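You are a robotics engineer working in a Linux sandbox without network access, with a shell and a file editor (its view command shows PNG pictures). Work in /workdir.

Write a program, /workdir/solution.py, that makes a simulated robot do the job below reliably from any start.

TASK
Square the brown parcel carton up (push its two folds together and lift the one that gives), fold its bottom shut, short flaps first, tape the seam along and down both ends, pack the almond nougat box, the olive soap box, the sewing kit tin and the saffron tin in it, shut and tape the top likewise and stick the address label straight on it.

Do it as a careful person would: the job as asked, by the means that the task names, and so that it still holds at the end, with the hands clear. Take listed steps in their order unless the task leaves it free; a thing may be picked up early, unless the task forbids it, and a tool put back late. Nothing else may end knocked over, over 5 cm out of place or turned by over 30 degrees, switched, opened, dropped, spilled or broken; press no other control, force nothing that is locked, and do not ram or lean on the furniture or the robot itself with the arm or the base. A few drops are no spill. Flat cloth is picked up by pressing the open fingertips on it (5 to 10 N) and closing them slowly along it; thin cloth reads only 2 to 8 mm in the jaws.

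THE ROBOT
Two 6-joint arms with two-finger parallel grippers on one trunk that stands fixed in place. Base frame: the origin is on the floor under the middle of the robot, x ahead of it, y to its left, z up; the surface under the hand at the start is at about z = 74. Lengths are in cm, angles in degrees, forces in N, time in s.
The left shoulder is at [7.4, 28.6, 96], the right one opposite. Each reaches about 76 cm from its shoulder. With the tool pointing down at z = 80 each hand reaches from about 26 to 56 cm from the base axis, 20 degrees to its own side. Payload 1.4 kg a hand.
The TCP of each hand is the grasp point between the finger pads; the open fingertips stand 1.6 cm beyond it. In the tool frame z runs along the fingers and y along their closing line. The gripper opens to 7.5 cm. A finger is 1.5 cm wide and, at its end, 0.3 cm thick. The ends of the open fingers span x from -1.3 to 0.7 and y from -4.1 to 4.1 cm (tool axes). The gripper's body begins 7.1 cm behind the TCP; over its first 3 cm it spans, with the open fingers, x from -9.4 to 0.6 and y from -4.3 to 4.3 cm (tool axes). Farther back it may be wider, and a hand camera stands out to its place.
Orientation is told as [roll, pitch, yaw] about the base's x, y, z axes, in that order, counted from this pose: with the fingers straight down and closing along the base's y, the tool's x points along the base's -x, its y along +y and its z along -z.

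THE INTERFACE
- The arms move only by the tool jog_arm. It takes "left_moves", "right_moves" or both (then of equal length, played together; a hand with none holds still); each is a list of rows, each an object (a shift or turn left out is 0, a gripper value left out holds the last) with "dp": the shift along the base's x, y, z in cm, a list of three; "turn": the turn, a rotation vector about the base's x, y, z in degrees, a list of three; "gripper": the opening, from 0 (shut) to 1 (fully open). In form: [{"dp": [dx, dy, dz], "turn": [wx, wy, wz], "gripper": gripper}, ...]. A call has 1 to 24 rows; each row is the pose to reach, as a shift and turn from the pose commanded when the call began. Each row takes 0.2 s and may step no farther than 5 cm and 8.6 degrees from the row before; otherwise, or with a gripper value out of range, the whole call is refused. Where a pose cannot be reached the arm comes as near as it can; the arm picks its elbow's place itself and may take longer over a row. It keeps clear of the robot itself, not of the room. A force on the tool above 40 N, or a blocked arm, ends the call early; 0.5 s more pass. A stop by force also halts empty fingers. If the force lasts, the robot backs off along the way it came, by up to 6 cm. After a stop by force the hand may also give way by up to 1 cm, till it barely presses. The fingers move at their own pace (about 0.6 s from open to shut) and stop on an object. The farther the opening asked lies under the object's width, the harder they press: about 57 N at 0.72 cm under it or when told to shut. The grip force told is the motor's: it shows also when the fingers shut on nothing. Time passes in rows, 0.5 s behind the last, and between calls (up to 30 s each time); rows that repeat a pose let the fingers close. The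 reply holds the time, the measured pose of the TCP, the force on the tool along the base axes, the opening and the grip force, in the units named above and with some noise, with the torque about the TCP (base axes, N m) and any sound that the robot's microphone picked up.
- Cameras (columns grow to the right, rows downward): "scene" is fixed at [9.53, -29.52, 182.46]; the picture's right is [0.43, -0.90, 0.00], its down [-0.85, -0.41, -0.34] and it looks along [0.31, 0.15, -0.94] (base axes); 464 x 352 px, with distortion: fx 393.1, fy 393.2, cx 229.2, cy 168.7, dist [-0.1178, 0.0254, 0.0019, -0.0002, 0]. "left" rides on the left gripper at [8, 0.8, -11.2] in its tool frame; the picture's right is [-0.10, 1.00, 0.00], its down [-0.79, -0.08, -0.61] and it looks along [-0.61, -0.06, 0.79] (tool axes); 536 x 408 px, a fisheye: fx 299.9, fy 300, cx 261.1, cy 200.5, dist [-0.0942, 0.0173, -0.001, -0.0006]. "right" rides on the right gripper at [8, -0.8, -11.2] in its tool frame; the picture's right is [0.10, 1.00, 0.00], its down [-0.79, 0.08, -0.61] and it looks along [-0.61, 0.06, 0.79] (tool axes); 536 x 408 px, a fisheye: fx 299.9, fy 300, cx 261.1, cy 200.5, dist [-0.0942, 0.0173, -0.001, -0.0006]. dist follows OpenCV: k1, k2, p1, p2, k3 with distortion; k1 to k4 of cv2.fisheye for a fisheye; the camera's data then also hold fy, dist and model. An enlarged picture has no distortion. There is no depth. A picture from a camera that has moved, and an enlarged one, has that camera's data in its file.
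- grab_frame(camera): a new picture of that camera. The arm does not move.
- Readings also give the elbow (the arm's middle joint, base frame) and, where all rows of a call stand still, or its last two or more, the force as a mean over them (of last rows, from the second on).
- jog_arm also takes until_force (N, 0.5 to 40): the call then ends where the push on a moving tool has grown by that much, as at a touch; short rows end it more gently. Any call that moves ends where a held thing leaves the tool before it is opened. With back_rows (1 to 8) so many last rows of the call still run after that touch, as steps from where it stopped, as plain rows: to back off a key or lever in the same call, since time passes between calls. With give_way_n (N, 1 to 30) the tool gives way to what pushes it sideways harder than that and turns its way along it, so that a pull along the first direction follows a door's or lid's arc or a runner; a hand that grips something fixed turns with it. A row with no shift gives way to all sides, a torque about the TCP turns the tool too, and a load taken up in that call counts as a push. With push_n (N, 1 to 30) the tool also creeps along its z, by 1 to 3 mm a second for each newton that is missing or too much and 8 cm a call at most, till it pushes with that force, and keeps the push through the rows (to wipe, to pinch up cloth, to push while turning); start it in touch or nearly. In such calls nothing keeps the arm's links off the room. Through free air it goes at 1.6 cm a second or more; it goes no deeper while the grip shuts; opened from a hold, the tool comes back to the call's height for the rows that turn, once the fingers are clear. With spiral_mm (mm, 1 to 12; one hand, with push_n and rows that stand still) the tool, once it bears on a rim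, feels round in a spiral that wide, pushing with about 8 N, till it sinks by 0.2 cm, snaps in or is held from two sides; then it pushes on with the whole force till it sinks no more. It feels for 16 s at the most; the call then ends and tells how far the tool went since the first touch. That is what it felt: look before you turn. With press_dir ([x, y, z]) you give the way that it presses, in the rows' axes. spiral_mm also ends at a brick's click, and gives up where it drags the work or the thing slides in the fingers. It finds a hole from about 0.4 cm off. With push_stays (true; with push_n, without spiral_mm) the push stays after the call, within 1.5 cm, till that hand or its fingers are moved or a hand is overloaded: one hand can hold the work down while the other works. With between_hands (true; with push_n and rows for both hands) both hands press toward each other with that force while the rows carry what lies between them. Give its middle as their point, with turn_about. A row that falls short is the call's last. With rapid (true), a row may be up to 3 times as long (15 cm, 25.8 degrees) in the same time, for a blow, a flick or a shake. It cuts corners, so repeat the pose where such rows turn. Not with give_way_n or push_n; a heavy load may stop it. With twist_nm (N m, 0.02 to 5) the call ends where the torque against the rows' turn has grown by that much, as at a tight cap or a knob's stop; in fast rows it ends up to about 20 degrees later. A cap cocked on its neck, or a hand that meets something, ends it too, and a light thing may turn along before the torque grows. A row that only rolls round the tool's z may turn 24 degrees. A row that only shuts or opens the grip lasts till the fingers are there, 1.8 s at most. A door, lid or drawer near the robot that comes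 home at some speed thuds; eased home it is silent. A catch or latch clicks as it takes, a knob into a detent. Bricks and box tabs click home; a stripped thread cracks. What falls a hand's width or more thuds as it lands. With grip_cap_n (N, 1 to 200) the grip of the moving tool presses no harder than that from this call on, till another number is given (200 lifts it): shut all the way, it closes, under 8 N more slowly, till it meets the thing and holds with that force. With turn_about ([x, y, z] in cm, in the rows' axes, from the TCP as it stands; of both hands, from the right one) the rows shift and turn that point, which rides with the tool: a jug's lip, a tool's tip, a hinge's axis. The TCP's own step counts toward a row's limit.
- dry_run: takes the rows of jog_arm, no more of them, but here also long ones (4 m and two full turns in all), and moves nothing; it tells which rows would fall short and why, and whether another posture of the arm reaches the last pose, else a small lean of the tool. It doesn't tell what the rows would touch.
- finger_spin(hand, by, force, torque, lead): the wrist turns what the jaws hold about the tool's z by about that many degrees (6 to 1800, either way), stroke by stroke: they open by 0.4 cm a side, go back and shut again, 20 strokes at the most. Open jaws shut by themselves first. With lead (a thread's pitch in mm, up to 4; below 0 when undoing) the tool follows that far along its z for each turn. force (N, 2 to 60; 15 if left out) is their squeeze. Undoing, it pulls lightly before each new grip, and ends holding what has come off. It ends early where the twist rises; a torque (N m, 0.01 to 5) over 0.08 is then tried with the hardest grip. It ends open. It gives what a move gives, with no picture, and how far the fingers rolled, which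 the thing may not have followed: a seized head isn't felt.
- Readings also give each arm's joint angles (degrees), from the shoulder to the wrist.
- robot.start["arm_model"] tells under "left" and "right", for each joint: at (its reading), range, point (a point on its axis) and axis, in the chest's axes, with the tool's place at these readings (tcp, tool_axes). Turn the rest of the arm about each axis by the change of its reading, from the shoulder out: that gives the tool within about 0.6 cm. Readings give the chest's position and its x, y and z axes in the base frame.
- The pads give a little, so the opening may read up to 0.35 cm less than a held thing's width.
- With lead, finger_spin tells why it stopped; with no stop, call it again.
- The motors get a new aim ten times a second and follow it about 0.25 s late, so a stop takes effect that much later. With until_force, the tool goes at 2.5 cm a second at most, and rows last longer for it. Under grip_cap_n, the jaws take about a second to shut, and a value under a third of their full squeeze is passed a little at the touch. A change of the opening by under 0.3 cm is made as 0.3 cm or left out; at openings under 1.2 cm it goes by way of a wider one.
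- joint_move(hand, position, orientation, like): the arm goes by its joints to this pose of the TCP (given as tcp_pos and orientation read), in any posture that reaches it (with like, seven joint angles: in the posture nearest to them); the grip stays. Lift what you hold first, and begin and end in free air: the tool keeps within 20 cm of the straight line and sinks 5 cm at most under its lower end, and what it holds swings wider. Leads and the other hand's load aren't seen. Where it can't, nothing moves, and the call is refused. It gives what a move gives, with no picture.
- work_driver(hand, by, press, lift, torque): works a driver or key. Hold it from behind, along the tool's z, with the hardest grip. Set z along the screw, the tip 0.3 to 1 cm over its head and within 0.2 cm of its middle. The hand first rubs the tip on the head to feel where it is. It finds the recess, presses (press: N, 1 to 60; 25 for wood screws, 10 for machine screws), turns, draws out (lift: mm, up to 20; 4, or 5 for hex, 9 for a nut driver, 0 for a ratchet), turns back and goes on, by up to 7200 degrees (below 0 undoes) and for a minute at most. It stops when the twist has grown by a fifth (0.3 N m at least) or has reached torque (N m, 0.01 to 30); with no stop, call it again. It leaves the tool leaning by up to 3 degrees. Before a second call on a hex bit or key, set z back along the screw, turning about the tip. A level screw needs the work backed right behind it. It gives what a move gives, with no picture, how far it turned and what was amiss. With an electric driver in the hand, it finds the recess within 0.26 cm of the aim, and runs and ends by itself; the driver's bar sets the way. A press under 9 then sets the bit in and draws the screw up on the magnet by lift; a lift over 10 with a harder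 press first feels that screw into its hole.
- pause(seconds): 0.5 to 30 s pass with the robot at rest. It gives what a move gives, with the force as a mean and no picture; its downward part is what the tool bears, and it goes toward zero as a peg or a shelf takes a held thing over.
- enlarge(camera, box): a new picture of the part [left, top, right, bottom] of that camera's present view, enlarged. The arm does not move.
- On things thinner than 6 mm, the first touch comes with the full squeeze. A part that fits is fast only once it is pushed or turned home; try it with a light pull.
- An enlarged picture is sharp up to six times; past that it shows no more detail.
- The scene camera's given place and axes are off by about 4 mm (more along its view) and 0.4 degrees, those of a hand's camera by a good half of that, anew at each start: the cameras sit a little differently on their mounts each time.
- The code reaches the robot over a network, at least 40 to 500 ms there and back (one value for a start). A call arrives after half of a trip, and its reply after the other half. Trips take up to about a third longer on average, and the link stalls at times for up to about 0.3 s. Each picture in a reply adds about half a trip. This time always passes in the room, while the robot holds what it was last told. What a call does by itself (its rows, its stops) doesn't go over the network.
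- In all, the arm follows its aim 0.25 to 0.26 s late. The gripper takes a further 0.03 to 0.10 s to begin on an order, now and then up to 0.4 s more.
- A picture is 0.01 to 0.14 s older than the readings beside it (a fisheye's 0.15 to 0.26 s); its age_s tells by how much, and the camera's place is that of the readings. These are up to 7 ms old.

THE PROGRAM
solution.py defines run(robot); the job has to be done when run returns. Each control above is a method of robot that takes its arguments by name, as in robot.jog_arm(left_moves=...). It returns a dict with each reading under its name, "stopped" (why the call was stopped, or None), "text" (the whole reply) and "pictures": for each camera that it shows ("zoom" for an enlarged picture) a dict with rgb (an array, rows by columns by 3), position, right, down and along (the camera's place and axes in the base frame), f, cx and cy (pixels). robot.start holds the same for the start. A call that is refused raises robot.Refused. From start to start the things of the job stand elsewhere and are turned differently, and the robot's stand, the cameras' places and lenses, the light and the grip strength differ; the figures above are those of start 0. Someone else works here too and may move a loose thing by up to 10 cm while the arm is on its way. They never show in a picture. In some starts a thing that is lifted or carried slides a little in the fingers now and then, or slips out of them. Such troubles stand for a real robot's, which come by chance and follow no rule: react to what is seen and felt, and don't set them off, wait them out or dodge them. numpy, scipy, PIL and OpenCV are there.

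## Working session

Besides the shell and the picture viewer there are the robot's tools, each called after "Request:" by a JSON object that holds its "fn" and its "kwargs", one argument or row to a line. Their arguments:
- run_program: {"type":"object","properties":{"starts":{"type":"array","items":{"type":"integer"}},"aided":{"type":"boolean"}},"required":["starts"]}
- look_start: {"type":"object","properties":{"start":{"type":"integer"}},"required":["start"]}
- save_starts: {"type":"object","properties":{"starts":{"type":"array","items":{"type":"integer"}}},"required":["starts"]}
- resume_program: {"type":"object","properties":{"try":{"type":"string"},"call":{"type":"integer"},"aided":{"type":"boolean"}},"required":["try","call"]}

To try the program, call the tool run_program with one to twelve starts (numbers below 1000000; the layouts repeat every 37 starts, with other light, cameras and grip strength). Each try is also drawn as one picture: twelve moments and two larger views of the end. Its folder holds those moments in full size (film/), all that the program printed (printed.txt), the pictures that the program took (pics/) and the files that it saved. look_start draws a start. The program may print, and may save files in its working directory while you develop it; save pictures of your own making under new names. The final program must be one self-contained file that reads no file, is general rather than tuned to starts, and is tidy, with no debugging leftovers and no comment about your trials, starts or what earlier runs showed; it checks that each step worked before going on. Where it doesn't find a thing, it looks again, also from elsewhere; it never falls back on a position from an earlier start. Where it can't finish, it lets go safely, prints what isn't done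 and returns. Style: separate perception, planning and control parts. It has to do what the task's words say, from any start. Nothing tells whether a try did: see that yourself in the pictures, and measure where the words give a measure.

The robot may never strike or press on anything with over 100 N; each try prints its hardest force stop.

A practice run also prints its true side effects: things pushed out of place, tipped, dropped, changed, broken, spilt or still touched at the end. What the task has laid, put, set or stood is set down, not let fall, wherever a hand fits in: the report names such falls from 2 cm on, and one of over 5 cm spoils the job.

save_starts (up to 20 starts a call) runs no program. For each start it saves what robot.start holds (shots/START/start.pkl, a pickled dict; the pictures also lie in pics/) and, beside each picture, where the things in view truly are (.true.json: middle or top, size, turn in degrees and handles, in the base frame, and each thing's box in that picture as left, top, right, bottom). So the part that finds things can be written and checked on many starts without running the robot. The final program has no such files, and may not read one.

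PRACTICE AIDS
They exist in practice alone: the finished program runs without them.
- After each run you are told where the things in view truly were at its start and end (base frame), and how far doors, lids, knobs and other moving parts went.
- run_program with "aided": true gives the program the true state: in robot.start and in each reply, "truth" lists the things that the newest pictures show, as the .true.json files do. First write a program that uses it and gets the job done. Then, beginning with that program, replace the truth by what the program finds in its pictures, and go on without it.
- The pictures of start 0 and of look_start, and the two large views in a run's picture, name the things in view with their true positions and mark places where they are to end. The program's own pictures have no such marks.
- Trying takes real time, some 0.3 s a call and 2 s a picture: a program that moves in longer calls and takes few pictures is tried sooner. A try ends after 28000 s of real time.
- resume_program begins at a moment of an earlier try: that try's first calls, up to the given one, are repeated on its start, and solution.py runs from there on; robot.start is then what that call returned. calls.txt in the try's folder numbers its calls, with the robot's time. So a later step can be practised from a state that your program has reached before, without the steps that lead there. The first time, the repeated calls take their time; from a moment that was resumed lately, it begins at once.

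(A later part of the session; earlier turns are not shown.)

```bash
cd /workdir; cat src/geom.py src/plan.py
```

```text
import itertools
import math

import cv2
import numpy as np
from scipy import ndimage, optimize
from scipy.sparse.csgraph import dijkstra
from scipy.spatial.distance import cdist
from scipy.spatial.transform import Rotation

# ======================================================================================
# Geometry: poses are 4x4 matrices in the base frame, lengths in cm, angles in degrees
# ======================================================================================

TABLE = 74.0
EX, EY, EZ = np.eye(3)
TOOL_DOWN = np.diag([-1.0, 1.0, -1.0])
HANDS = ("left", "right")


def vec(*v):
    return np.array(v, float)


def unit(v):
    v = np.asarray(v, float)
    return v / math.sqrt(v @ v)


def sind(a):
    return np.sin(np.radians(a))


def cosd(a):
    return np.cos(np.radians(a))


def wrap(a, period=360.0):
    return (a + period / 2) % period - period / 2


def rot(axis, angle):
    x, y, z = unit(axis)
    c, s = math.cos(math.radians(angle)), math.sin(math.radians(angle))
    v = 1 - c
    return np.array([[c + x * x * v, x * y * v - z * s, x * z * v + y * s],
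                     [y * x * v + z * s, c + y * y * v, y * z * v - x * s],
                     [z * x * v - y * s, z * y * v + x * s, c + z * z * v]])


def from_rotvec(w):
    return Rotation.from_rotvec(w, degrees=True).as_matrix()


def rotvec(R):
    return Rotation.from_matrix(R).as_rotvec(degrees=True)


def pose(p=(0, 0, 0), R=np.eye(3)):
    T = np.eye(4)
    T[:3, :3], T[:3, 3] = R, p
    return T


def inv(T):
    return pose(-T[:3, :3].T @ T[:3, 3], T[:3, :3].T)


def apply(T, points):
    return np.asarray(points, float) @ T[:3, :3].T + T[:3, 3]


def shifted(T, d):
    return pose(T[:3, 3] + np.asarray(d, float), T[:3, :3])


def turn_about(point, axis, angle):
    R = rot(axis, angle)
    return pose(np.asarray(point, float) - R @ np.asarray(point, float), R)


def blend(A, B, s):
    w = rotvec(B[:3, :3] @ A[:3, :3].T)
    return pose(A[:3, 3] + s * (B[:3, 3] - A[:3, 3]), from_rotvec(s * w) @ A[:3, :3])


def apart(A, B):
    """Distance and angle between two poses."""
    return np.linalg.norm(A[:3, 3] - B[:3, 3]), np.linalg.norm(rotvec(B[:3, :3] @ A[:3, :3].T))


def tool_axes(z, y):
    """Tool orientation with the fingers along z, closing as nearly along y as they can."""
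    z = unit(z)
    y = unit(np.asarray(y, float) - z * (z @ np.asarray(y, float)))
    return np.column_stack([np.cross(y, z), y, z])


def down(yaw=0.0, lean=0.0, side=0.0):
    """Fingers down at this yaw; lean swings them away from the camera's side, side to the left."""
    return rot(EZ, yaw) @ rot(EX, side) @ rot(EY, -lean) @ TOOL_DOWN


def yaw_of(v):
    return math.degrees(math.atan2(v[1], v[0]))


def heading(yaw):
    return vec(cosd(yaw), sind(yaw), 0.0)


# ======================================================================================
# Arm kinematics. Joints: base yaw, shoulder, elbow, wrist pitch, wrist yaw, roll
# ======================================================================================

ARM_FOOT = {"left": vec(6, 30, 96), "right": vec(6, -30, 96)}
MIRROR = {"left": -1.0, "right": 1.0}
JOINT_LOW = vec(-148, -88, 2, -88, 2, -118)
JOINT_HIGH = vec(173, 118, 175, 88, 178, 118)
SHOULDER_OUT, UPPER_ARM, FOREARM, WRIST_LINK = 2.0, 26.4, (24.5, 6.0), 7.4
WRIST_TO_TCP = vec(4.4, 0.0, 16.63)
FLANGE_AXES = np.array([[0.0, 0, 1], [0, 1, 0], [-1, 0, 0]])


def arm_frames(hand, q):
    """Frames at the foot, shoulder, elbow, wrist pitch joint, wrist centre and TCP."""
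    m = MIRROR[hand]
    foot = pose(ARM_FOOT[hand], rot(EZ, m * q[0]))
    shoulder = foot @ pose((SHOULDER_OUT, 0, 0), rot(EY, q[1]))
    elbow = shoulder @ pose((0, 0, UPPER_ARM), rot(EY, q[2] - 90))
    pitch = elbow @ pose((FOREARM[0], 0, FOREARM[1]), rot(EY, q[3]))
    wrist = pitch @ pose((WRIST_LINK, 0, 0), rot(EZ, -m * (q[4] - 90)))
    tcp = wrist @ pose(R=rot(EX, m * q[5]) @ FLANGE_AXES) @ pose(WRIST_TO_TCP)
    return foot, shoulder, elbow, pitch, wrist, tcp


def joints_for(hand, T):
    """Elbow-up joint angles for a TCP pose and their least distance to a limit (below 0: out of reach)."""
    m = MIRROR[hand]
    w = T[:3, 3] - T[:3, :3] @ WRIST_TO_TCP - ARM_FOOT[hand]
    a = math.atan2(w[1], w[0])
    c, s = math.cos(a), math.sin(a)
    R = np.array([[c, s, 0], [-s, c, 0], [0, 0, 1]]) @ T[:3, :3]
    z = R[:, 2]
    swing = math.asin(max(-1.0, min(1.0, z[1])))
    phi = math.atan2(-z[2], z[0])
    if phi < -math.pi / 2:
        phi += 2 * math.pi
    up = vec(math.sin(phi), 0, math.cos(phi))
    roll = math.atan2(R[:, 1] @ up, -R[:, 0] @ up)
    r = math.hypot(w[0], w[1]) - SHOULDER_OUT - WRIST_LINK * math.cos(phi)
    h = w[2] + WRIST_LINK * math.sin(phi)
    fore, d = math.hypot(*FOREARM), math.hypot(r, h)
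    spare = UPPER_ARM + fore - d
    bend = math.acos(max(-1.0, min(1.0, (d * d - UPPER_ARM ** 2 - fore ** 2) / (2 * UPPER_ARM * fore))))
    q2 = math.atan2(r, h) - math.atan2(fore * math.sin(bend), UPPER_ARM + fore * math.cos(bend))
    q3 = bend + math.atan2(FOREARM[1], FOREARM[0])
    q = np.degrees([m * a, q2, q3, phi - q2 - q3 + math.pi / 2, math.pi / 2 - m * swing, m * roll])
    return q, min(np.min(q - JOINT_LOW), np.min(JOINT_HIGH - q), spare * 6.0)


def reach(hand, T):
    return joints_for(hand, T)[1]


JOINT_STIFFNESS = vec(80, 80, 80, 10, 10, 10)


def jacobian(hand, q):
    """Maps joint turns (rad) to the TCP's shift (m) and turn (rad)."""
    m = MIRROR[hand]
    foot, shoulder, elbow, pitch, wrist, tcp = arm_frames(hand, q)
    joints = [(foot, m * EZ), (shoulder, EY), (elbow, EY), (pitch, EY), (wrist, -m * EZ), (wrist, m * EX)]
    J = np.zeros((6, 6))
    for i, (T, a) in enumerate(joints):
        J[3:, i] = T[:3, :3] @ a
        J[:3, i] = np.cross(J[3:, i], tcp[:3, 3] - T[:3, 3]) / 100
    return J


def exerting(hand, T, loads):
    """The pose to command so that the soft arm stands at T while it exerts these (force, point) loads."""
    if not loads:
        return T
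    q = joints_for(hand, T)[0]
    wrench = sum(np.concatenate([force, np.cross((point - T[:3, 3]) / 100, force)]) for force, point in loads)
    bent = q + np.degrees(jacobian(hand, q).T @ wrench / JOINT_STIFFNESS)
    return arm_frames(hand, bent)[-1] @ inv(arm_frames(hand, q)[-1]) @ T


def pressing(hand, T, force, point=None):
    return exerting(hand, T, [(np.asarray(force, float), T[:3, 3] if point is None else np.asarray(point, float))])


def joint_path(hand, A, B, count=12):
    """Poses from A to B along which every joint turns steadily."""
    qa, qb = joints_for(hand, A)[0], joints_for(hand, B)[0]
    return [arm_frames(hand, qa + (qb - qa) * k / count)[-1] for k in range(1, count)] + [B]


# ======================================================================================
# Planning: the robot is a set of balls (x, y, z, radius), the room a set of blocks
# ======================================================================================

FINGER_END = np.array([(x, y, 1.6) for x in (-1.3, 0.7) for y in (-0.3, 0.3)])
FINGER = ((1.6, -1.3, 0.2), (0.0, -1.8, 0.6), (-1.5, -2.5, 1.2), (-3.5, -4.5, 1.8), (-5.5, -7.3, 2.4))  # z, x, thickness
HAND_BODY = np.array(
    [(x, y, -8.6, 1.5) for x in (-7.9, -4.4, -0.9) for y in (-2.8, 0, 2.8)]
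    + [(x, y, -7.2, 0.1) for x in (-9.3, -7, -4.4, -2, 0.5) for y in (-4.2, 4.2)]
    + [(-9.3, y, -7.2, 0.1) for y in (-2, 0, 2)]
    + [(-4.4, 0, -12.5, 3.7), (-4.4, 0, -16.6, 3.7), (1, 0, -12, 1.7), (4, 0, -12, 1.7), (8, 0, -11.7, 2.6)])
UPPER_ARM_BODY = np.array([(0, 0, z, 4.2) for z in (0, 7, 14, 20, 26.4)])
FOREARM_BODY = np.array([(x, 0, 6, 3.7) for x in (3, 7, 11, 15, 20, 24.5)])


def block(T, size):
    return T, np.asarray(size, float) / 2


def span(low, high):
    return block(pose((vec(*low) + vec(*high)) / 2), vec(*high) - vec(*low))


def placed(T, balls):
    return np.column_stack([apply(T, balls[:, :3]), balls[:, 3]])


def finger_balls(opening, tips):
    return np.array([(x, side * (opening / 2 + thick), z, 0.1) for z, back, thick in FINGER[0 if tips else 2:]
                     for x in (0.6, back / 2, back) for side in (-1, 1)])


class Body:
    """One arm with its hand at some opening, and whatever it holds (balls in the tool frame)."""

    def __init__(self, hand, opening=0.0, held=None, tips=True):
        self.hand = hand
        self.tool = np.vstack([finger_balls(opening, tips), HAND_BODY] + ([] if held is None else [held]))

    def at_joints(self, q):
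        _, shoulder, elbow, _, _, tcp = arm_frames(self.hand, q)
        return np.vstack([placed(tcp, self.tool), placed(elbow, FOREARM_BODY), placed(shoulder, UPPER_ARM_BODY)])

    def at(self, T):
        return self.at_joints(joints_for(self.hand, T)[0])


class Obstacles:
    """Blocks, and the balls of the other arm, to keep clear of."""

    def __init__(self, blocks, balls=None):
        self.middles = np.array([T[:3, 3] for T, _ in blocks])
        self.axes = np.array([T[:3, :3] for T, _ in blocks])
        self.halves = np.array([half for _, half in blocks])
        self.balls = balls

    def gap(self, balls):
        d = np.abs((balls[None, :, :3] - self.middles[:, None]) @ self.axes) - self.halves[:, None]
        least = (np.linalg.norm(np.maximum(d, 0), axis=2) + np.minimum(d.max(axis=2), 0) - balls[:, 3]).min()
        return least if self.balls is None else min(least, arms_gap(balls, self.balls))


def arms_gap(A, B):
    return (cdist(A[:, :3], B[:, :3]) - A[:, 3:] - B[:, 3]).min() - 1.0


def margin(body, stroke, enough=-99.0):
    """The least room (cm) that a stroke of (pose, obstacles) leaves to them and to the arm's limits."""
    solved = [joints_for(body.hand, T) for T, _ in stroke]
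    least = min(spare for _, spare in solved) / 4
    for (q, _), (_, obstacles) in zip(solved, stroke):
        if least < enough:
            break
        least = min(least, obstacles.gap(body.at_joints(q)))
    return least


def best_of(body, options, stroke, ample=1.5):
    """Of (cost, choice) options the choice whose stroke leaves most room for the least cost, and that room."""
    score, found = -99.0, (None, -99.0)
    for cost, choice in sorted(options, key=lambda option: option[0]):
        if ample - cost <= score:
            break
        room = margin(body, stroke(choice), score + cost)
        if min(room, ample) - cost > score:
            score, found = min(room, ample) - cost, (choice, room)
    return found


def touching(point, R, push):
    """TCP pose with the foremost corner of the shut fingertips, along push, at this point."""
    ahead = FINGER_END @ (R.T @ np.asarray(push, float))
    weight = np.exp(6 * (ahead - ahead.max()) / np.linalg.norm(push))
    return pose(np.asarray(point, float) - R @ (weight @ FINGER_END / weight.sum()), R)


def tip_at(point, R):
    return pose(np.asarray(point, float) - R @ FINGER_END.mean(axis=0), R)


def pushing(hand, point, R, push, force):
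    """Command that has the shut fingertips push along push with this force at this point."""
    return pressing(hand, touching(point, R, push), force * unit(push), point)


def joint_line(qa, qb, every):
    n = max(1, math.ceil(np.abs((qb - qa) * vec(1.6, 1.5, 1.2, 1, 1, 0.8)).max() / every))
    return [qa + (qb - qa) * k / n for k in range(1, n + 1)]


def rest_pose(hand):
    """Folded up, where the arm hides little of the table."""
    return pose((24, 29, 108), down(0, 30)) if hand == "left" else pose((18, -50, 106), down(-55, 30))


def route(body, A, B, obstacles):
    """Joint way points from A to B through free air, and the room by which the way falls short."""
    hand = body.hand
    poses = [A, B]
    for T in (A, B):
        back = T @ pose((0, 0, -7))
        poses += [back, shifted(T, 6 * EZ), shifted(T, 13 * EZ), shifted(back, 10 * EZ), shifted(T, 22 * EZ)]
    side = -MIRROR[hand]
    poses += [rest_pose(hand)] + [pose((x, side * y, z), down(side * (y - 30), lean))
                                  for x, y, z, lean in ((36, 28, 100, 10), (38, 26, 112, 55), (42, 8, 112, 55))]
    solved = [joints_for(hand, T) for T in poses]
    nodes = [np.clip(q, JOINT_LOW, JOINT_HIGH) for k, (q, spare) in enumerate(solved) if k < 2 or spare > 1]
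    ends = [(T[:3, 3], obstacles.gap(body.at_joints(q))) for T, q in zip((A, B), nodes)]

    def lack(qa, qb):
        worst = 0.0
        for q in joint_line(qa, qb, 4.0):
            tcp = arm_frames(hand, q)[-1][:3, 3]
            wanted = min([2.5] + [gap - 0.4 + 0.12 * np.linalg.norm(tcp - p) for p, gap in ends])
            worst = max(worst, wanted - obstacles.gap(body.at_joints(q)))
        return worst

    lacks = {}
    costs = np.array([[np.abs(qa - qb).max() + 0.3 * np.abs(qa - qb).sum() + 5 for qb in nodes] for qa in nodes])
    while True:
        before = dijkstra(costs, indices=0, return_predecessors=True)[1]
        way = [1]
        while way[0] != 0:
            way.insert(0, before[way[0]])
        edges = list(zip(way, way[1:]))
        unknown = [edge for edge in edges if edge not in lacks]
        if not unknown:
            return [nodes[k] for k in way], max(lacks[edge] for edge in edges)
        for i, j in unknown:
            lacks[i, j] = lacks[j, i] = lack(nodes[i], nodes[j])
            costs[i, j] = costs[j, i] = costs[i, j] + 400 * lacks[i, j] + 1000 * (lacks[i, j] > 1)


# --------------------------------------------------------------------------------------
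# The things of the job
# --------------------------------------------------------------------------------------

LONG, SHORT, WALL, FLAP, CARD = 24.35, 17.35, 10.1, 8.5, 0.35
SIDES = {"left": (EY, LONG), "right": (-EY, LONG), "far": (EX, SHORT), "near": (-EX, SHORT)}


class Carton:
    """The squared carton. Its frame lies amid the walls, y along the long ones, z along the tube.

    upper and lower hold how far the flaps at its +z and -z ends are folded in (90: shut)."""

    def __init__(self, T, upper=0.0, lower=0.0):
        self.T = T
        self.upper, self.lower = dict.fromkeys(SIDES, upper), dict.fromkeys(SIDES, lower)

    @property
    def yaw(self):
        return yaw_of(self.T[:3, 1]) - 90

    def moved(self, T):
        other = Carton(T)
        other.upper, other.lower = dict(self.upper), dict(self.lower)
        return other

    def outward(self, side):
        return self.T[:3, :3] @ SIDES[side][0]

    def flap_frame(self, side, angle, end=1):
        """Frame on a flap's crease: z along the flap, x out of its outer face."""
        out, across = SIDES[side]
        x, z = out * cosd(angle) + end * EZ * sind(angle), end * EZ * cosd(angle) - out * sind(angle)
        lift = CARD * (side in ("near", "far"))
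        return self.T @ pose(out * across / 2 + end * EZ * (WALL / 2 + lift), np.column_stack([x, np.cross(z, x), z]))

    def blocks(self, without=()):
        found = []
        for side, (out, across) in SIDES.items():
            width = LONG + SHORT - across
            wall = self.flap_frame(side, 0)
            found.append(block(pose(apply(self.T, out * across / 2), wall[:3, :3]), (CARD, width, WALL)))
            for end, angles in ((1, self.upper), (-1, self.lower)):
                if end < 0 or side not in without:
                    middle = self.flap_frame(side, angles[side], end) @ pose((0, 0, FLAP / 2))
                    found.append(block(middle, (CARD, width, FLAP)))
        return found


def carton_pose(x, y, yaw, tilt=90.0, legs=FLAP):
    """The carton on the table: lying with its +z end to the robot (tilt 0), standing (90), or between."""
    below = WALL / 2 + legs
    height = (SHORT + CARD) / 2 * abs(cosd(tilt)) + below * sind(tilt)
    return pose((x, y, TABLE + height), rot(EZ, yaw) @ rot(EY, tilt - 90))


class Room:
    """What is known to stand around: lists of blocks by name, and the carton."""

    def __init__(self):
        self.things = {"table": [span((17, -120, 60), (120, 80, TABLE))],
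                       "trunk": [span((-20, -52, 60), (15.5, 52, 85)), span((-20, -5, 60), (3, 5, 170))],
                       "wall": [span((-40, 42, 60), (120, 90, 170))]}
        self.carton = None

    def blocks(self, without=()):
        found = [b for name, blocks in self.things.items() if name not in without for b in blocks]
        if self.carton is not None and "carton" not in without:
            found += self.carton.blocks(without)
        return found

    def around(self, carton, without=(), balls=None):
        """Obstacles with the carton at another place."""
        return Obstacles(self.blocks(("carton", *without)) + carton.blocks(without), balls)
```

```bash
cd /workdir; cat src/control.py src/strokes.py src/skills.py
```

```text
# ======================================================================================
# Control
# ======================================================================================

class Failure(Exception):
    """A step could not be done."""


def other(hand):
    return HANDS[hand == "left"]


class Arms:
    """Moves the two arms and keeps track of what they were last told."""

    def __init__(self, robot, room):
        self.robot, self.room = robot, room
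        self.state = dict(robot.start)
        self.aim = {hand: self.at(hand) for hand in HANDS}
        self.held = dict.fromkeys(HANDS)
        self.weight = dict.fromkeys(HANDS)
        self.heard = []

    def at(self, hand):
        R = Rotation.from_euler("xyz", self.state[hand + "_orientation"], degrees=True).as_matrix()
        return pose(self.state[hand + "_tcp_pos"], R @ TOOL_DOWN)

    def fingertip(self, hand):
        return apply(self.at(hand), FINGER_END.mean(axis=0))

    def span(self):
        return np.linalg.norm(self.fingertip("left") - self.fingertip("right"))

    def opening(self, hand):
        return self.state[hand + "_opening"]

    def force(self, hand):
        return vec(*self.state[hand + "_ft_force"])

    def body(self, hand, opening=None, tips=True):
        return Body(hand, self.opening(hand) if opening is None else opening, self.held[hand], tips)

    def obstacles(self, hand=None, without=()):
        """The room and, if a hand is named, the other arm as it stands."""
        balls = None if hand is None else self.body(other(hand)).at(self.at(other(hand)))
        return Obstacles(self.room.blocks(without), balls)

    def call(self, name, **arguments):
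        reply = getattr(self.robot, name)(**arguments)
        self.state.update(reply)
        self.heard += [sound.strip() for sound in (reply.get("heard") or "").split(",") if sound.strip()]
        return reply

    def look(self, camera):
        return Camera(self.call("grab_frame", camera=camera)["pictures"][camera])

    def enlarge(self, camera, box):
        return Camera(self.call("enlarge", camera=camera, box=[int(b) for b in box])["pictures"]["zoom"])

    def wait(self, seconds):
        while seconds >= 0.5:
            self.call("pause", seconds=min(seconds, 30))
            seconds -= 30

    def bearing(self, hand, T, loads=()):
        """The command that holds the hand at T with what it carries, and with these further loads."""
        carried = [] if self.weight[hand] is None else [(self.weight[hand][0] * EZ, apply(T, self.weight[hand][1]))]
        return exerting(hand, T, carried + list(loads))

    def play(self, rows, grip=None, **options):
        """Send rows of poses, as many for each hand. Returns None, or why the arms stopped short."""
        for first in range(0, len(next(iter(rows.values()))), 24):
            moves = {}
            for hand, poses in rows.items():
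                A = self.aim[hand]
                jaws = {"gripper": grip[hand] / 7.5} if grip and hand in grip else {}
                moves[hand + "_moves"] = [dict(dp=(T[:3, 3] - A[:3, 3]).tolist(),
                                               turn=rotvec(T[:3, :3] @ A[:3, :3].T).tolist(), **jaws)
                                          for T in poses[first:first + 24]]
            reply = self.call("jog_arm", **moves, **options)
            stop = reply["stopped"] or next((key for key in reply if "out of reach" in key), None)
            for hand, poses in rows.items():
                self.aim[hand] = self.bearing(hand, self.at(hand)) if stop else poses[first:first + 24][-1]
            if stop:
                return stop
        return None

    def move(self, ways, step=3.0, turn=6.0, hold=1, grip=None, **options):
        """Go through way points, a list for each hand, on straight lines and in step with each other."""
        rows = {hand: [] for hand in ways}
        last = {hand: self.aim[hand] for hand in ways}
        for k in range(max(len(way) for way in ways.values())):
            goal = {hand: way[min(k, len(way) - 1)] for hand, way in ways.items()}
            count = max(1, *(math.ceil(max(d / step, a / turn) - 1e-6) for d, a in
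                             (apart(last[hand], goal[hand]) for hand in ways)))
            for hand in ways:
                rows[hand] += [blend(last[hand], goal[hand], (i + 1) / count) for i in range(count)]
            last = goal
        return self.play({hand: rows[hand] + [last[hand]] * hold for hand in ways}, grip, **options)

    def grip(self, hand, opening, force=200, hold=2):
        self.move({hand: [self.aim[hand]]}, hold=hold, grip={hand: opening}, grip_cap_n=force)
        return self.opening(hand)

    def travel(self, goals, grip=None, without=()):
        """Bring hands to these poses through free air, round whatever is in the way."""
        for attempt in range(3):
            stop = None
            for ways in self.schedule(goals, grip or {}, without):
                ways = {hand: [self.bearing(hand, arm_frames(hand, q)[-1]) for q in way] for hand, way in ways.items()}
                slow = any(self.weight[hand] for hand in ways)
                stop = stop or self.move(ways, step=3.5 if slow else 4.8, turn=5.0 if slow else 7.5, grip=grip)
            if stop is None:
                return self.true_up(goals)
        raise Failure("an arm cannot get to where it is needed")

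    def true_up(self, goals):
        """In free air: take up what the readings still differ from these poses."""
        gaps = {hand: apart(self.at(hand), T) for hand, T in goals.items()}
        astray = [hand for hand, (distance, angle) in gaps.items() if distance > 0.7 or angle > 2.5]
        for hand in astray:
            self.aim[hand] = self.bearing(hand, self.at(hand))
        if astray:
            self.move({hand: [self.bearing(hand, goals[hand])] for hand in astray})

    def schedule(self, goals, grip, without):
        """Joint rows for the hands: together if they stay apart, else one after the other."""
        bodies = {hand: self.body(hand, max(self.opening(hand), grip.get(hand, 0))) for hand in HANDS}
        blocks, plans = self.room.blocks(without), []
        for order in itertools.permutations(goals):
            stands, ways, worst = {hand: self.at(hand) for hand in HANDS}, {}, 0.0
            for hand in order:
                obstacles = Obstacles(blocks, bodies[other(hand)].at(stands[other(hand)]))
                nodes, lack = route(bodies[hand], stands[hand], goals[hand], obstacles)
                ways[hand] = [q for qa, qb in zip(nodes, nodes[1:]) for q in joint_line(qa, qb, 6.5)]
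                stands[hand], worst = goals[hand], max(worst, lack)
            plans.append((worst, ways))
            if worst < 0.3:
                break
        ways = min(plans, key=lambda plan: plan[0])[1]
        if len(ways) == 2:
            count = max(len(way) for way in ways.values())
            even = {hand: [way[math.ceil((k + 1) * len(way) / count) - 1] for k in range(count)]
                    for hand, way in ways.items()}
            if all(arms_gap(bodies["left"].at_joints(a), bodies["right"].at_joints(b)) > 2
                   for a, b in zip(even["left"], even["right"])):
                return [even]
        return [{hand: way} for hand, way in ways.items()]


# --------------------------------------------------------------------------------------
# Strokes
# --------------------------------------------------------------------------------------

def tool_options(yaw=0.0, lean=10.0, side=0.0):
    """Tool orientations as (cost, rotation); the nearer to the one named, the cheaper."""
    return [(abs(dy) / 120 + abs(dl) / 80 + abs(ds) / 80, down(yaw + dy, lean + dl, side + ds))
            for dy in (0, -15, 15, -30, 30, -50, 50, -75, 75) for dl in (0, -15, 15, 30, 45)
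            for ds in (0, -10, 10, -25, 25, -45, 45) if abs(side + ds) <= 65 and lean + dl <= 80]


def glide(carton, start, end, legs, count):
    """The carton between two (x, y, yaw, tilt) placings, always just on the table."""
    return [carton.moved(carton_pose(*(vec(*start) + s * (vec(*end) - vec(*start))), legs))
            for s in np.linspace(0, 1, count)]


def flap_hold(carton, slant, along, flip, tip=0.0, off=0.0):
    """TCP pose at the far upper flap; the hand may slant along the flap and tip outward from it."""
    R = rot(EY, tip) @ tool_axes(-cosd(slant) * EZ - sind(slant) * EY, flip * EX)
    return carton.flap_frame("far", 0) @ pose((0, along, FLAP - 2.3 - max(tip, 0) / 30 + off), R)


def plan_carry(room, cartons):
    """The hand, and its poses before, at and after these placings of the carton, with which it holds the far flap."""
    obstacles = [room.around(carton) for carton in cartons]
    tilts = [math.degrees(math.acos(carton.T[2, 2].clip(-1, 1))) for carton in cartons]

    def poses(grip, first, last):
        tips = [max(first - tilts[0] + tilt, 0) + last * max(1 - tilt / 30, 0) for tilt in tilts]
        return ([flap_hold(cartons[0], *grip, tips[0], 5.0)] + [flap_hold(c, *grip, tip) for c, tip in zip(cartons, tips)]
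                + [flap_hold(cartons[-1], *grip, last, 6.0)])

    around = [obstacles[0], *obstacles, obstacles[-1]]
    options = [(abs(slant) / 150 + abs(along) / 12 + first / 150 - last / 40, ((slant, along, flip), first, last))
               for slant in range(-60, 61, 10) for along in (0, 3, -3) for flip in (1, -1)
               for first in ((12, 24, 36) if tilts[0] > 45 else (0,)) for last in (0, -12)]
    plans = [(best_of(Body(hand, 6.0), options, lambda choice: list(zip(poses(*choice), around)), 1.4), hand) for hand in HANDS]
    (choice, spare), hand = max(plans, key=lambda plan: min(plan[0][1], 1.4))
    print('carry', hand, choice, spare)
    return hand, poses(*choice), spare


def creasing(carton, hand, side, angle, style, share=1.0):
    """Command that bends a flap's crease at this angle. The style turns the hand about its fingers and skews it."""
    turn, skew, first, shut = style
    inward, frame = -carton.outward(side), carton.flap_frame(side, angle)
    lean = np.interp(angle, (0, 90, 150), (first, shut, min(shut, 12)))
    R = rot(np.cross(inward, EZ), lean) @ rot(inward, skew) @ down(yaw_of(inward) + turn)
    lever = np.interp(angle, (50, 100), (7.2, 6.3))
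    point = apply(frame, (CARD / 2, 0, lever))
    force = -np.interp(angle, (-5, 12, 90, 150), (0, 36, 42, 46)) / lever * frame[:3, 0] + 0.3 * (0 < angle < 80) * frame[:3, 2]
    return pressing(hand, touching(point, R, -frame[:3, 0]), share * force, point)


def plan_creasing(room, sides, last):
    """A style for each hand with which the two fold their flaps together, and the room that leaves."""
    carton, angles = room.carton, [-40, 15] + list(np.linspace(50, last, 4))
    blocks = [room.blocks(sides.values() if angle > 0 else ()) for angle in angles]
    options = [(abs(turn) / 400 + abs(skew) / 90 + (35 - first) / 90 + (35 - shut) / 150, (turn, skew, first, shut))
               for turn in range(-180, 180, 20) for skew in (0, -12, 12, -25, 25, -40, 40)
               for first, shut in ((35, 35), (15, 35), (15, 15), (0, 15), (-10, 0))]
    plans = []
    for order in (HANDS, HANDS[::-1]):
        styles, least, balls = {}, 99.0, [None] * len(angles)
        for hand in order:
            body, around = Body(hand, tips=False), [Obstacles(*pair) for pair in zip(blocks, balls)]
            poses = lambda style, share: [creasing(carton, hand, sides[hand], angle, style, share) for angle in angles]
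            styles[hand], spare = best_of(body, options, lambda style: list(zip(poses(style, 0.25), around)))
            least, balls = min(least, spare), [body.at(T) for T in poses(styles[hand], 1)]
        plans.append((styles, least))
    return max(plans, key=lambda plan: plan[1])


def together(commands):
    return {hand: [command[hand] for command in commands] for hand in commands[0]}


def carry(arms, start, end, legs):
    room = arms.room
    cartons = glide(room.carton, start, end, legs, 10 if start[3] < 45 else 5)
    hand, (before, *way, after), spare = plan_carry(room, cartons)
    arms.travel({hand: before, other(hand): rest_pose(other(hand))}, grip={hand: 6.0})
    arms.move({hand: [way[0]]}, step=1.5)
    lifted = [arms.bearing(hand, shifted(T, 0.8 * EZ), [(1.2 * EZ, carton.T[:3, 3])]) for T, carton in zip(way, cartons)]
    risen = 0
    if start[3] < 45:
        risen = 3
        arms.grip(hand, 0, 4, hold=6)
        arms.move({hand: lifted[1:risen + 1]}, step=1.2, turn=4.0)
    arms.grip(hand, 0, 35, hold=5)
    if arms.opening(hand) < .15: raise Failure('missed')
    arms.move({hand: lifted[risen:]}, step=2.0, turn=4.0)
    arms.move({hand: [shifted(way[-1], -0.3 * EZ)]}, step=0.6)
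    room.carton = cartons[-1]
    arms.grip(hand, 3.5)
    arms.move({hand: [after]}); crep(arms, 'stands')


def lay_down(arms, start, end):
    room = arms.room
    spot = vec(-5.5, 0, 0.5)
    first, last = room.carton, room.carton.moved(carton_pose(*end, 0) @ pose(R=rot(EY, 180)))
    turned = lambda hand, R, yaw: rot(EZ, 0.5 * (yaw - start[2])) @ R
    p0, p1 = apply(first.T, spot), apply(last.T, spot)
    top = TABLE + 21.0
    path = [(p0, start[2]), (np.r_[0.7 * p0[:2] + 0.3 * p1[:2], top], start[2]), (np.r_[p1[:2], top], end[2]), (p1 + 3 * EZ, end[2]), (p1, end[2])]
    def command(hand, R, middle, yaw, force, out=0.0):
        inward = MIRROR[hand] * heading(yaw + 90)
        point = middle - inward * (LONG / 2 + 0.1 + out)
        return pressing(hand, touching(point, turned(hand, R, yaw), inward), force * inward + 0.6 * (force > 0) * EZ, point)
    axes = {}
    for hand in HANDS:
        A, B = room.around(first), room.around(last)
        def stroke(R):
            return [(command(hand, R, *path[0], 0, 3), A), (command(hand, R, *path[0], 0), A), (command(hand, R, *path[-1], 0), B),
                    (command(hand, R, *path[2], 0), B), (command(hand, R, *path[-1], 0, 3), B)]
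        axes[hand], spare = best_of(Body(hand, tips=False), tool_options(start[2] / 2, 10, MIRROR[hand] * 55), stroke, 1.2)
        print(hand, spare, axes[hand][:, 2])
    both = lambda *a: {hand: command(hand, axes[hand], *a) for hand in HANDS}
    arms.travel(both(*path[0], 0, 3), grip=dict.fromkeys(HANDS, 0))
    arms.move(together([both(*path[0], 0), both(*path[0], 15)]), step=1.2, turn=3, grip_cap_n=200); boxrep(arms, 'pinched')
    arms.move(together([both(*p, 15) for p in path[1:3]]), step=1.2, hold=3); boxrep(arms, 'hang')
    arms.move(together([both(*p, 15) for p in path[3:]]), step=1.0); boxrep(arms, 'laid')
    arms.move(together([both(*path[-1], 0), both(*path[-1], 0, 3)]), step=1.2, turn=3); boxrep(arms, 'free')
    room.carton = Carton(carton_pose(*end, 0), 0, 90)


def fold_flaps(arms, sides, last, seconds):
    carton = arms.room.carton
    styles, spare = plan_creasing(arms.room, sides, last); print('styles', styles, round(spare, 1))
    both = lambda angle, share=1.0: {hand: creasing(carton, hand, sides[hand], angle, styles[hand], share) for hand in HANDS}
    arms.travel(both(-40), grip=dict.fromkeys(HANDS, 0))
    way = [both(angle) for angle in (-20, -5, 4, 12, *range(20, last + 1, 10))]
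    for k in range(0, len(way), 7):
        arms.move(together(way[k:k + 7]), step=1.2, turn=4.0); crep(arms)
    arms.wait(seconds)
    rest = last // 2
    back = [both(last + s * (rest - last), 1 - s) for s in np.linspace(0.2, 1, 5)] + [both(rest - 30, 0)]
    arms.move(together(back + [{hand: shifted(T, 3 * EZ) for hand, T in back[-1].items()}]), step=2.5)
    carton.upper.update(dict.fromkeys(sides.values(), 90 if last > 120 else 47)); crep(arms, 'let go')
```

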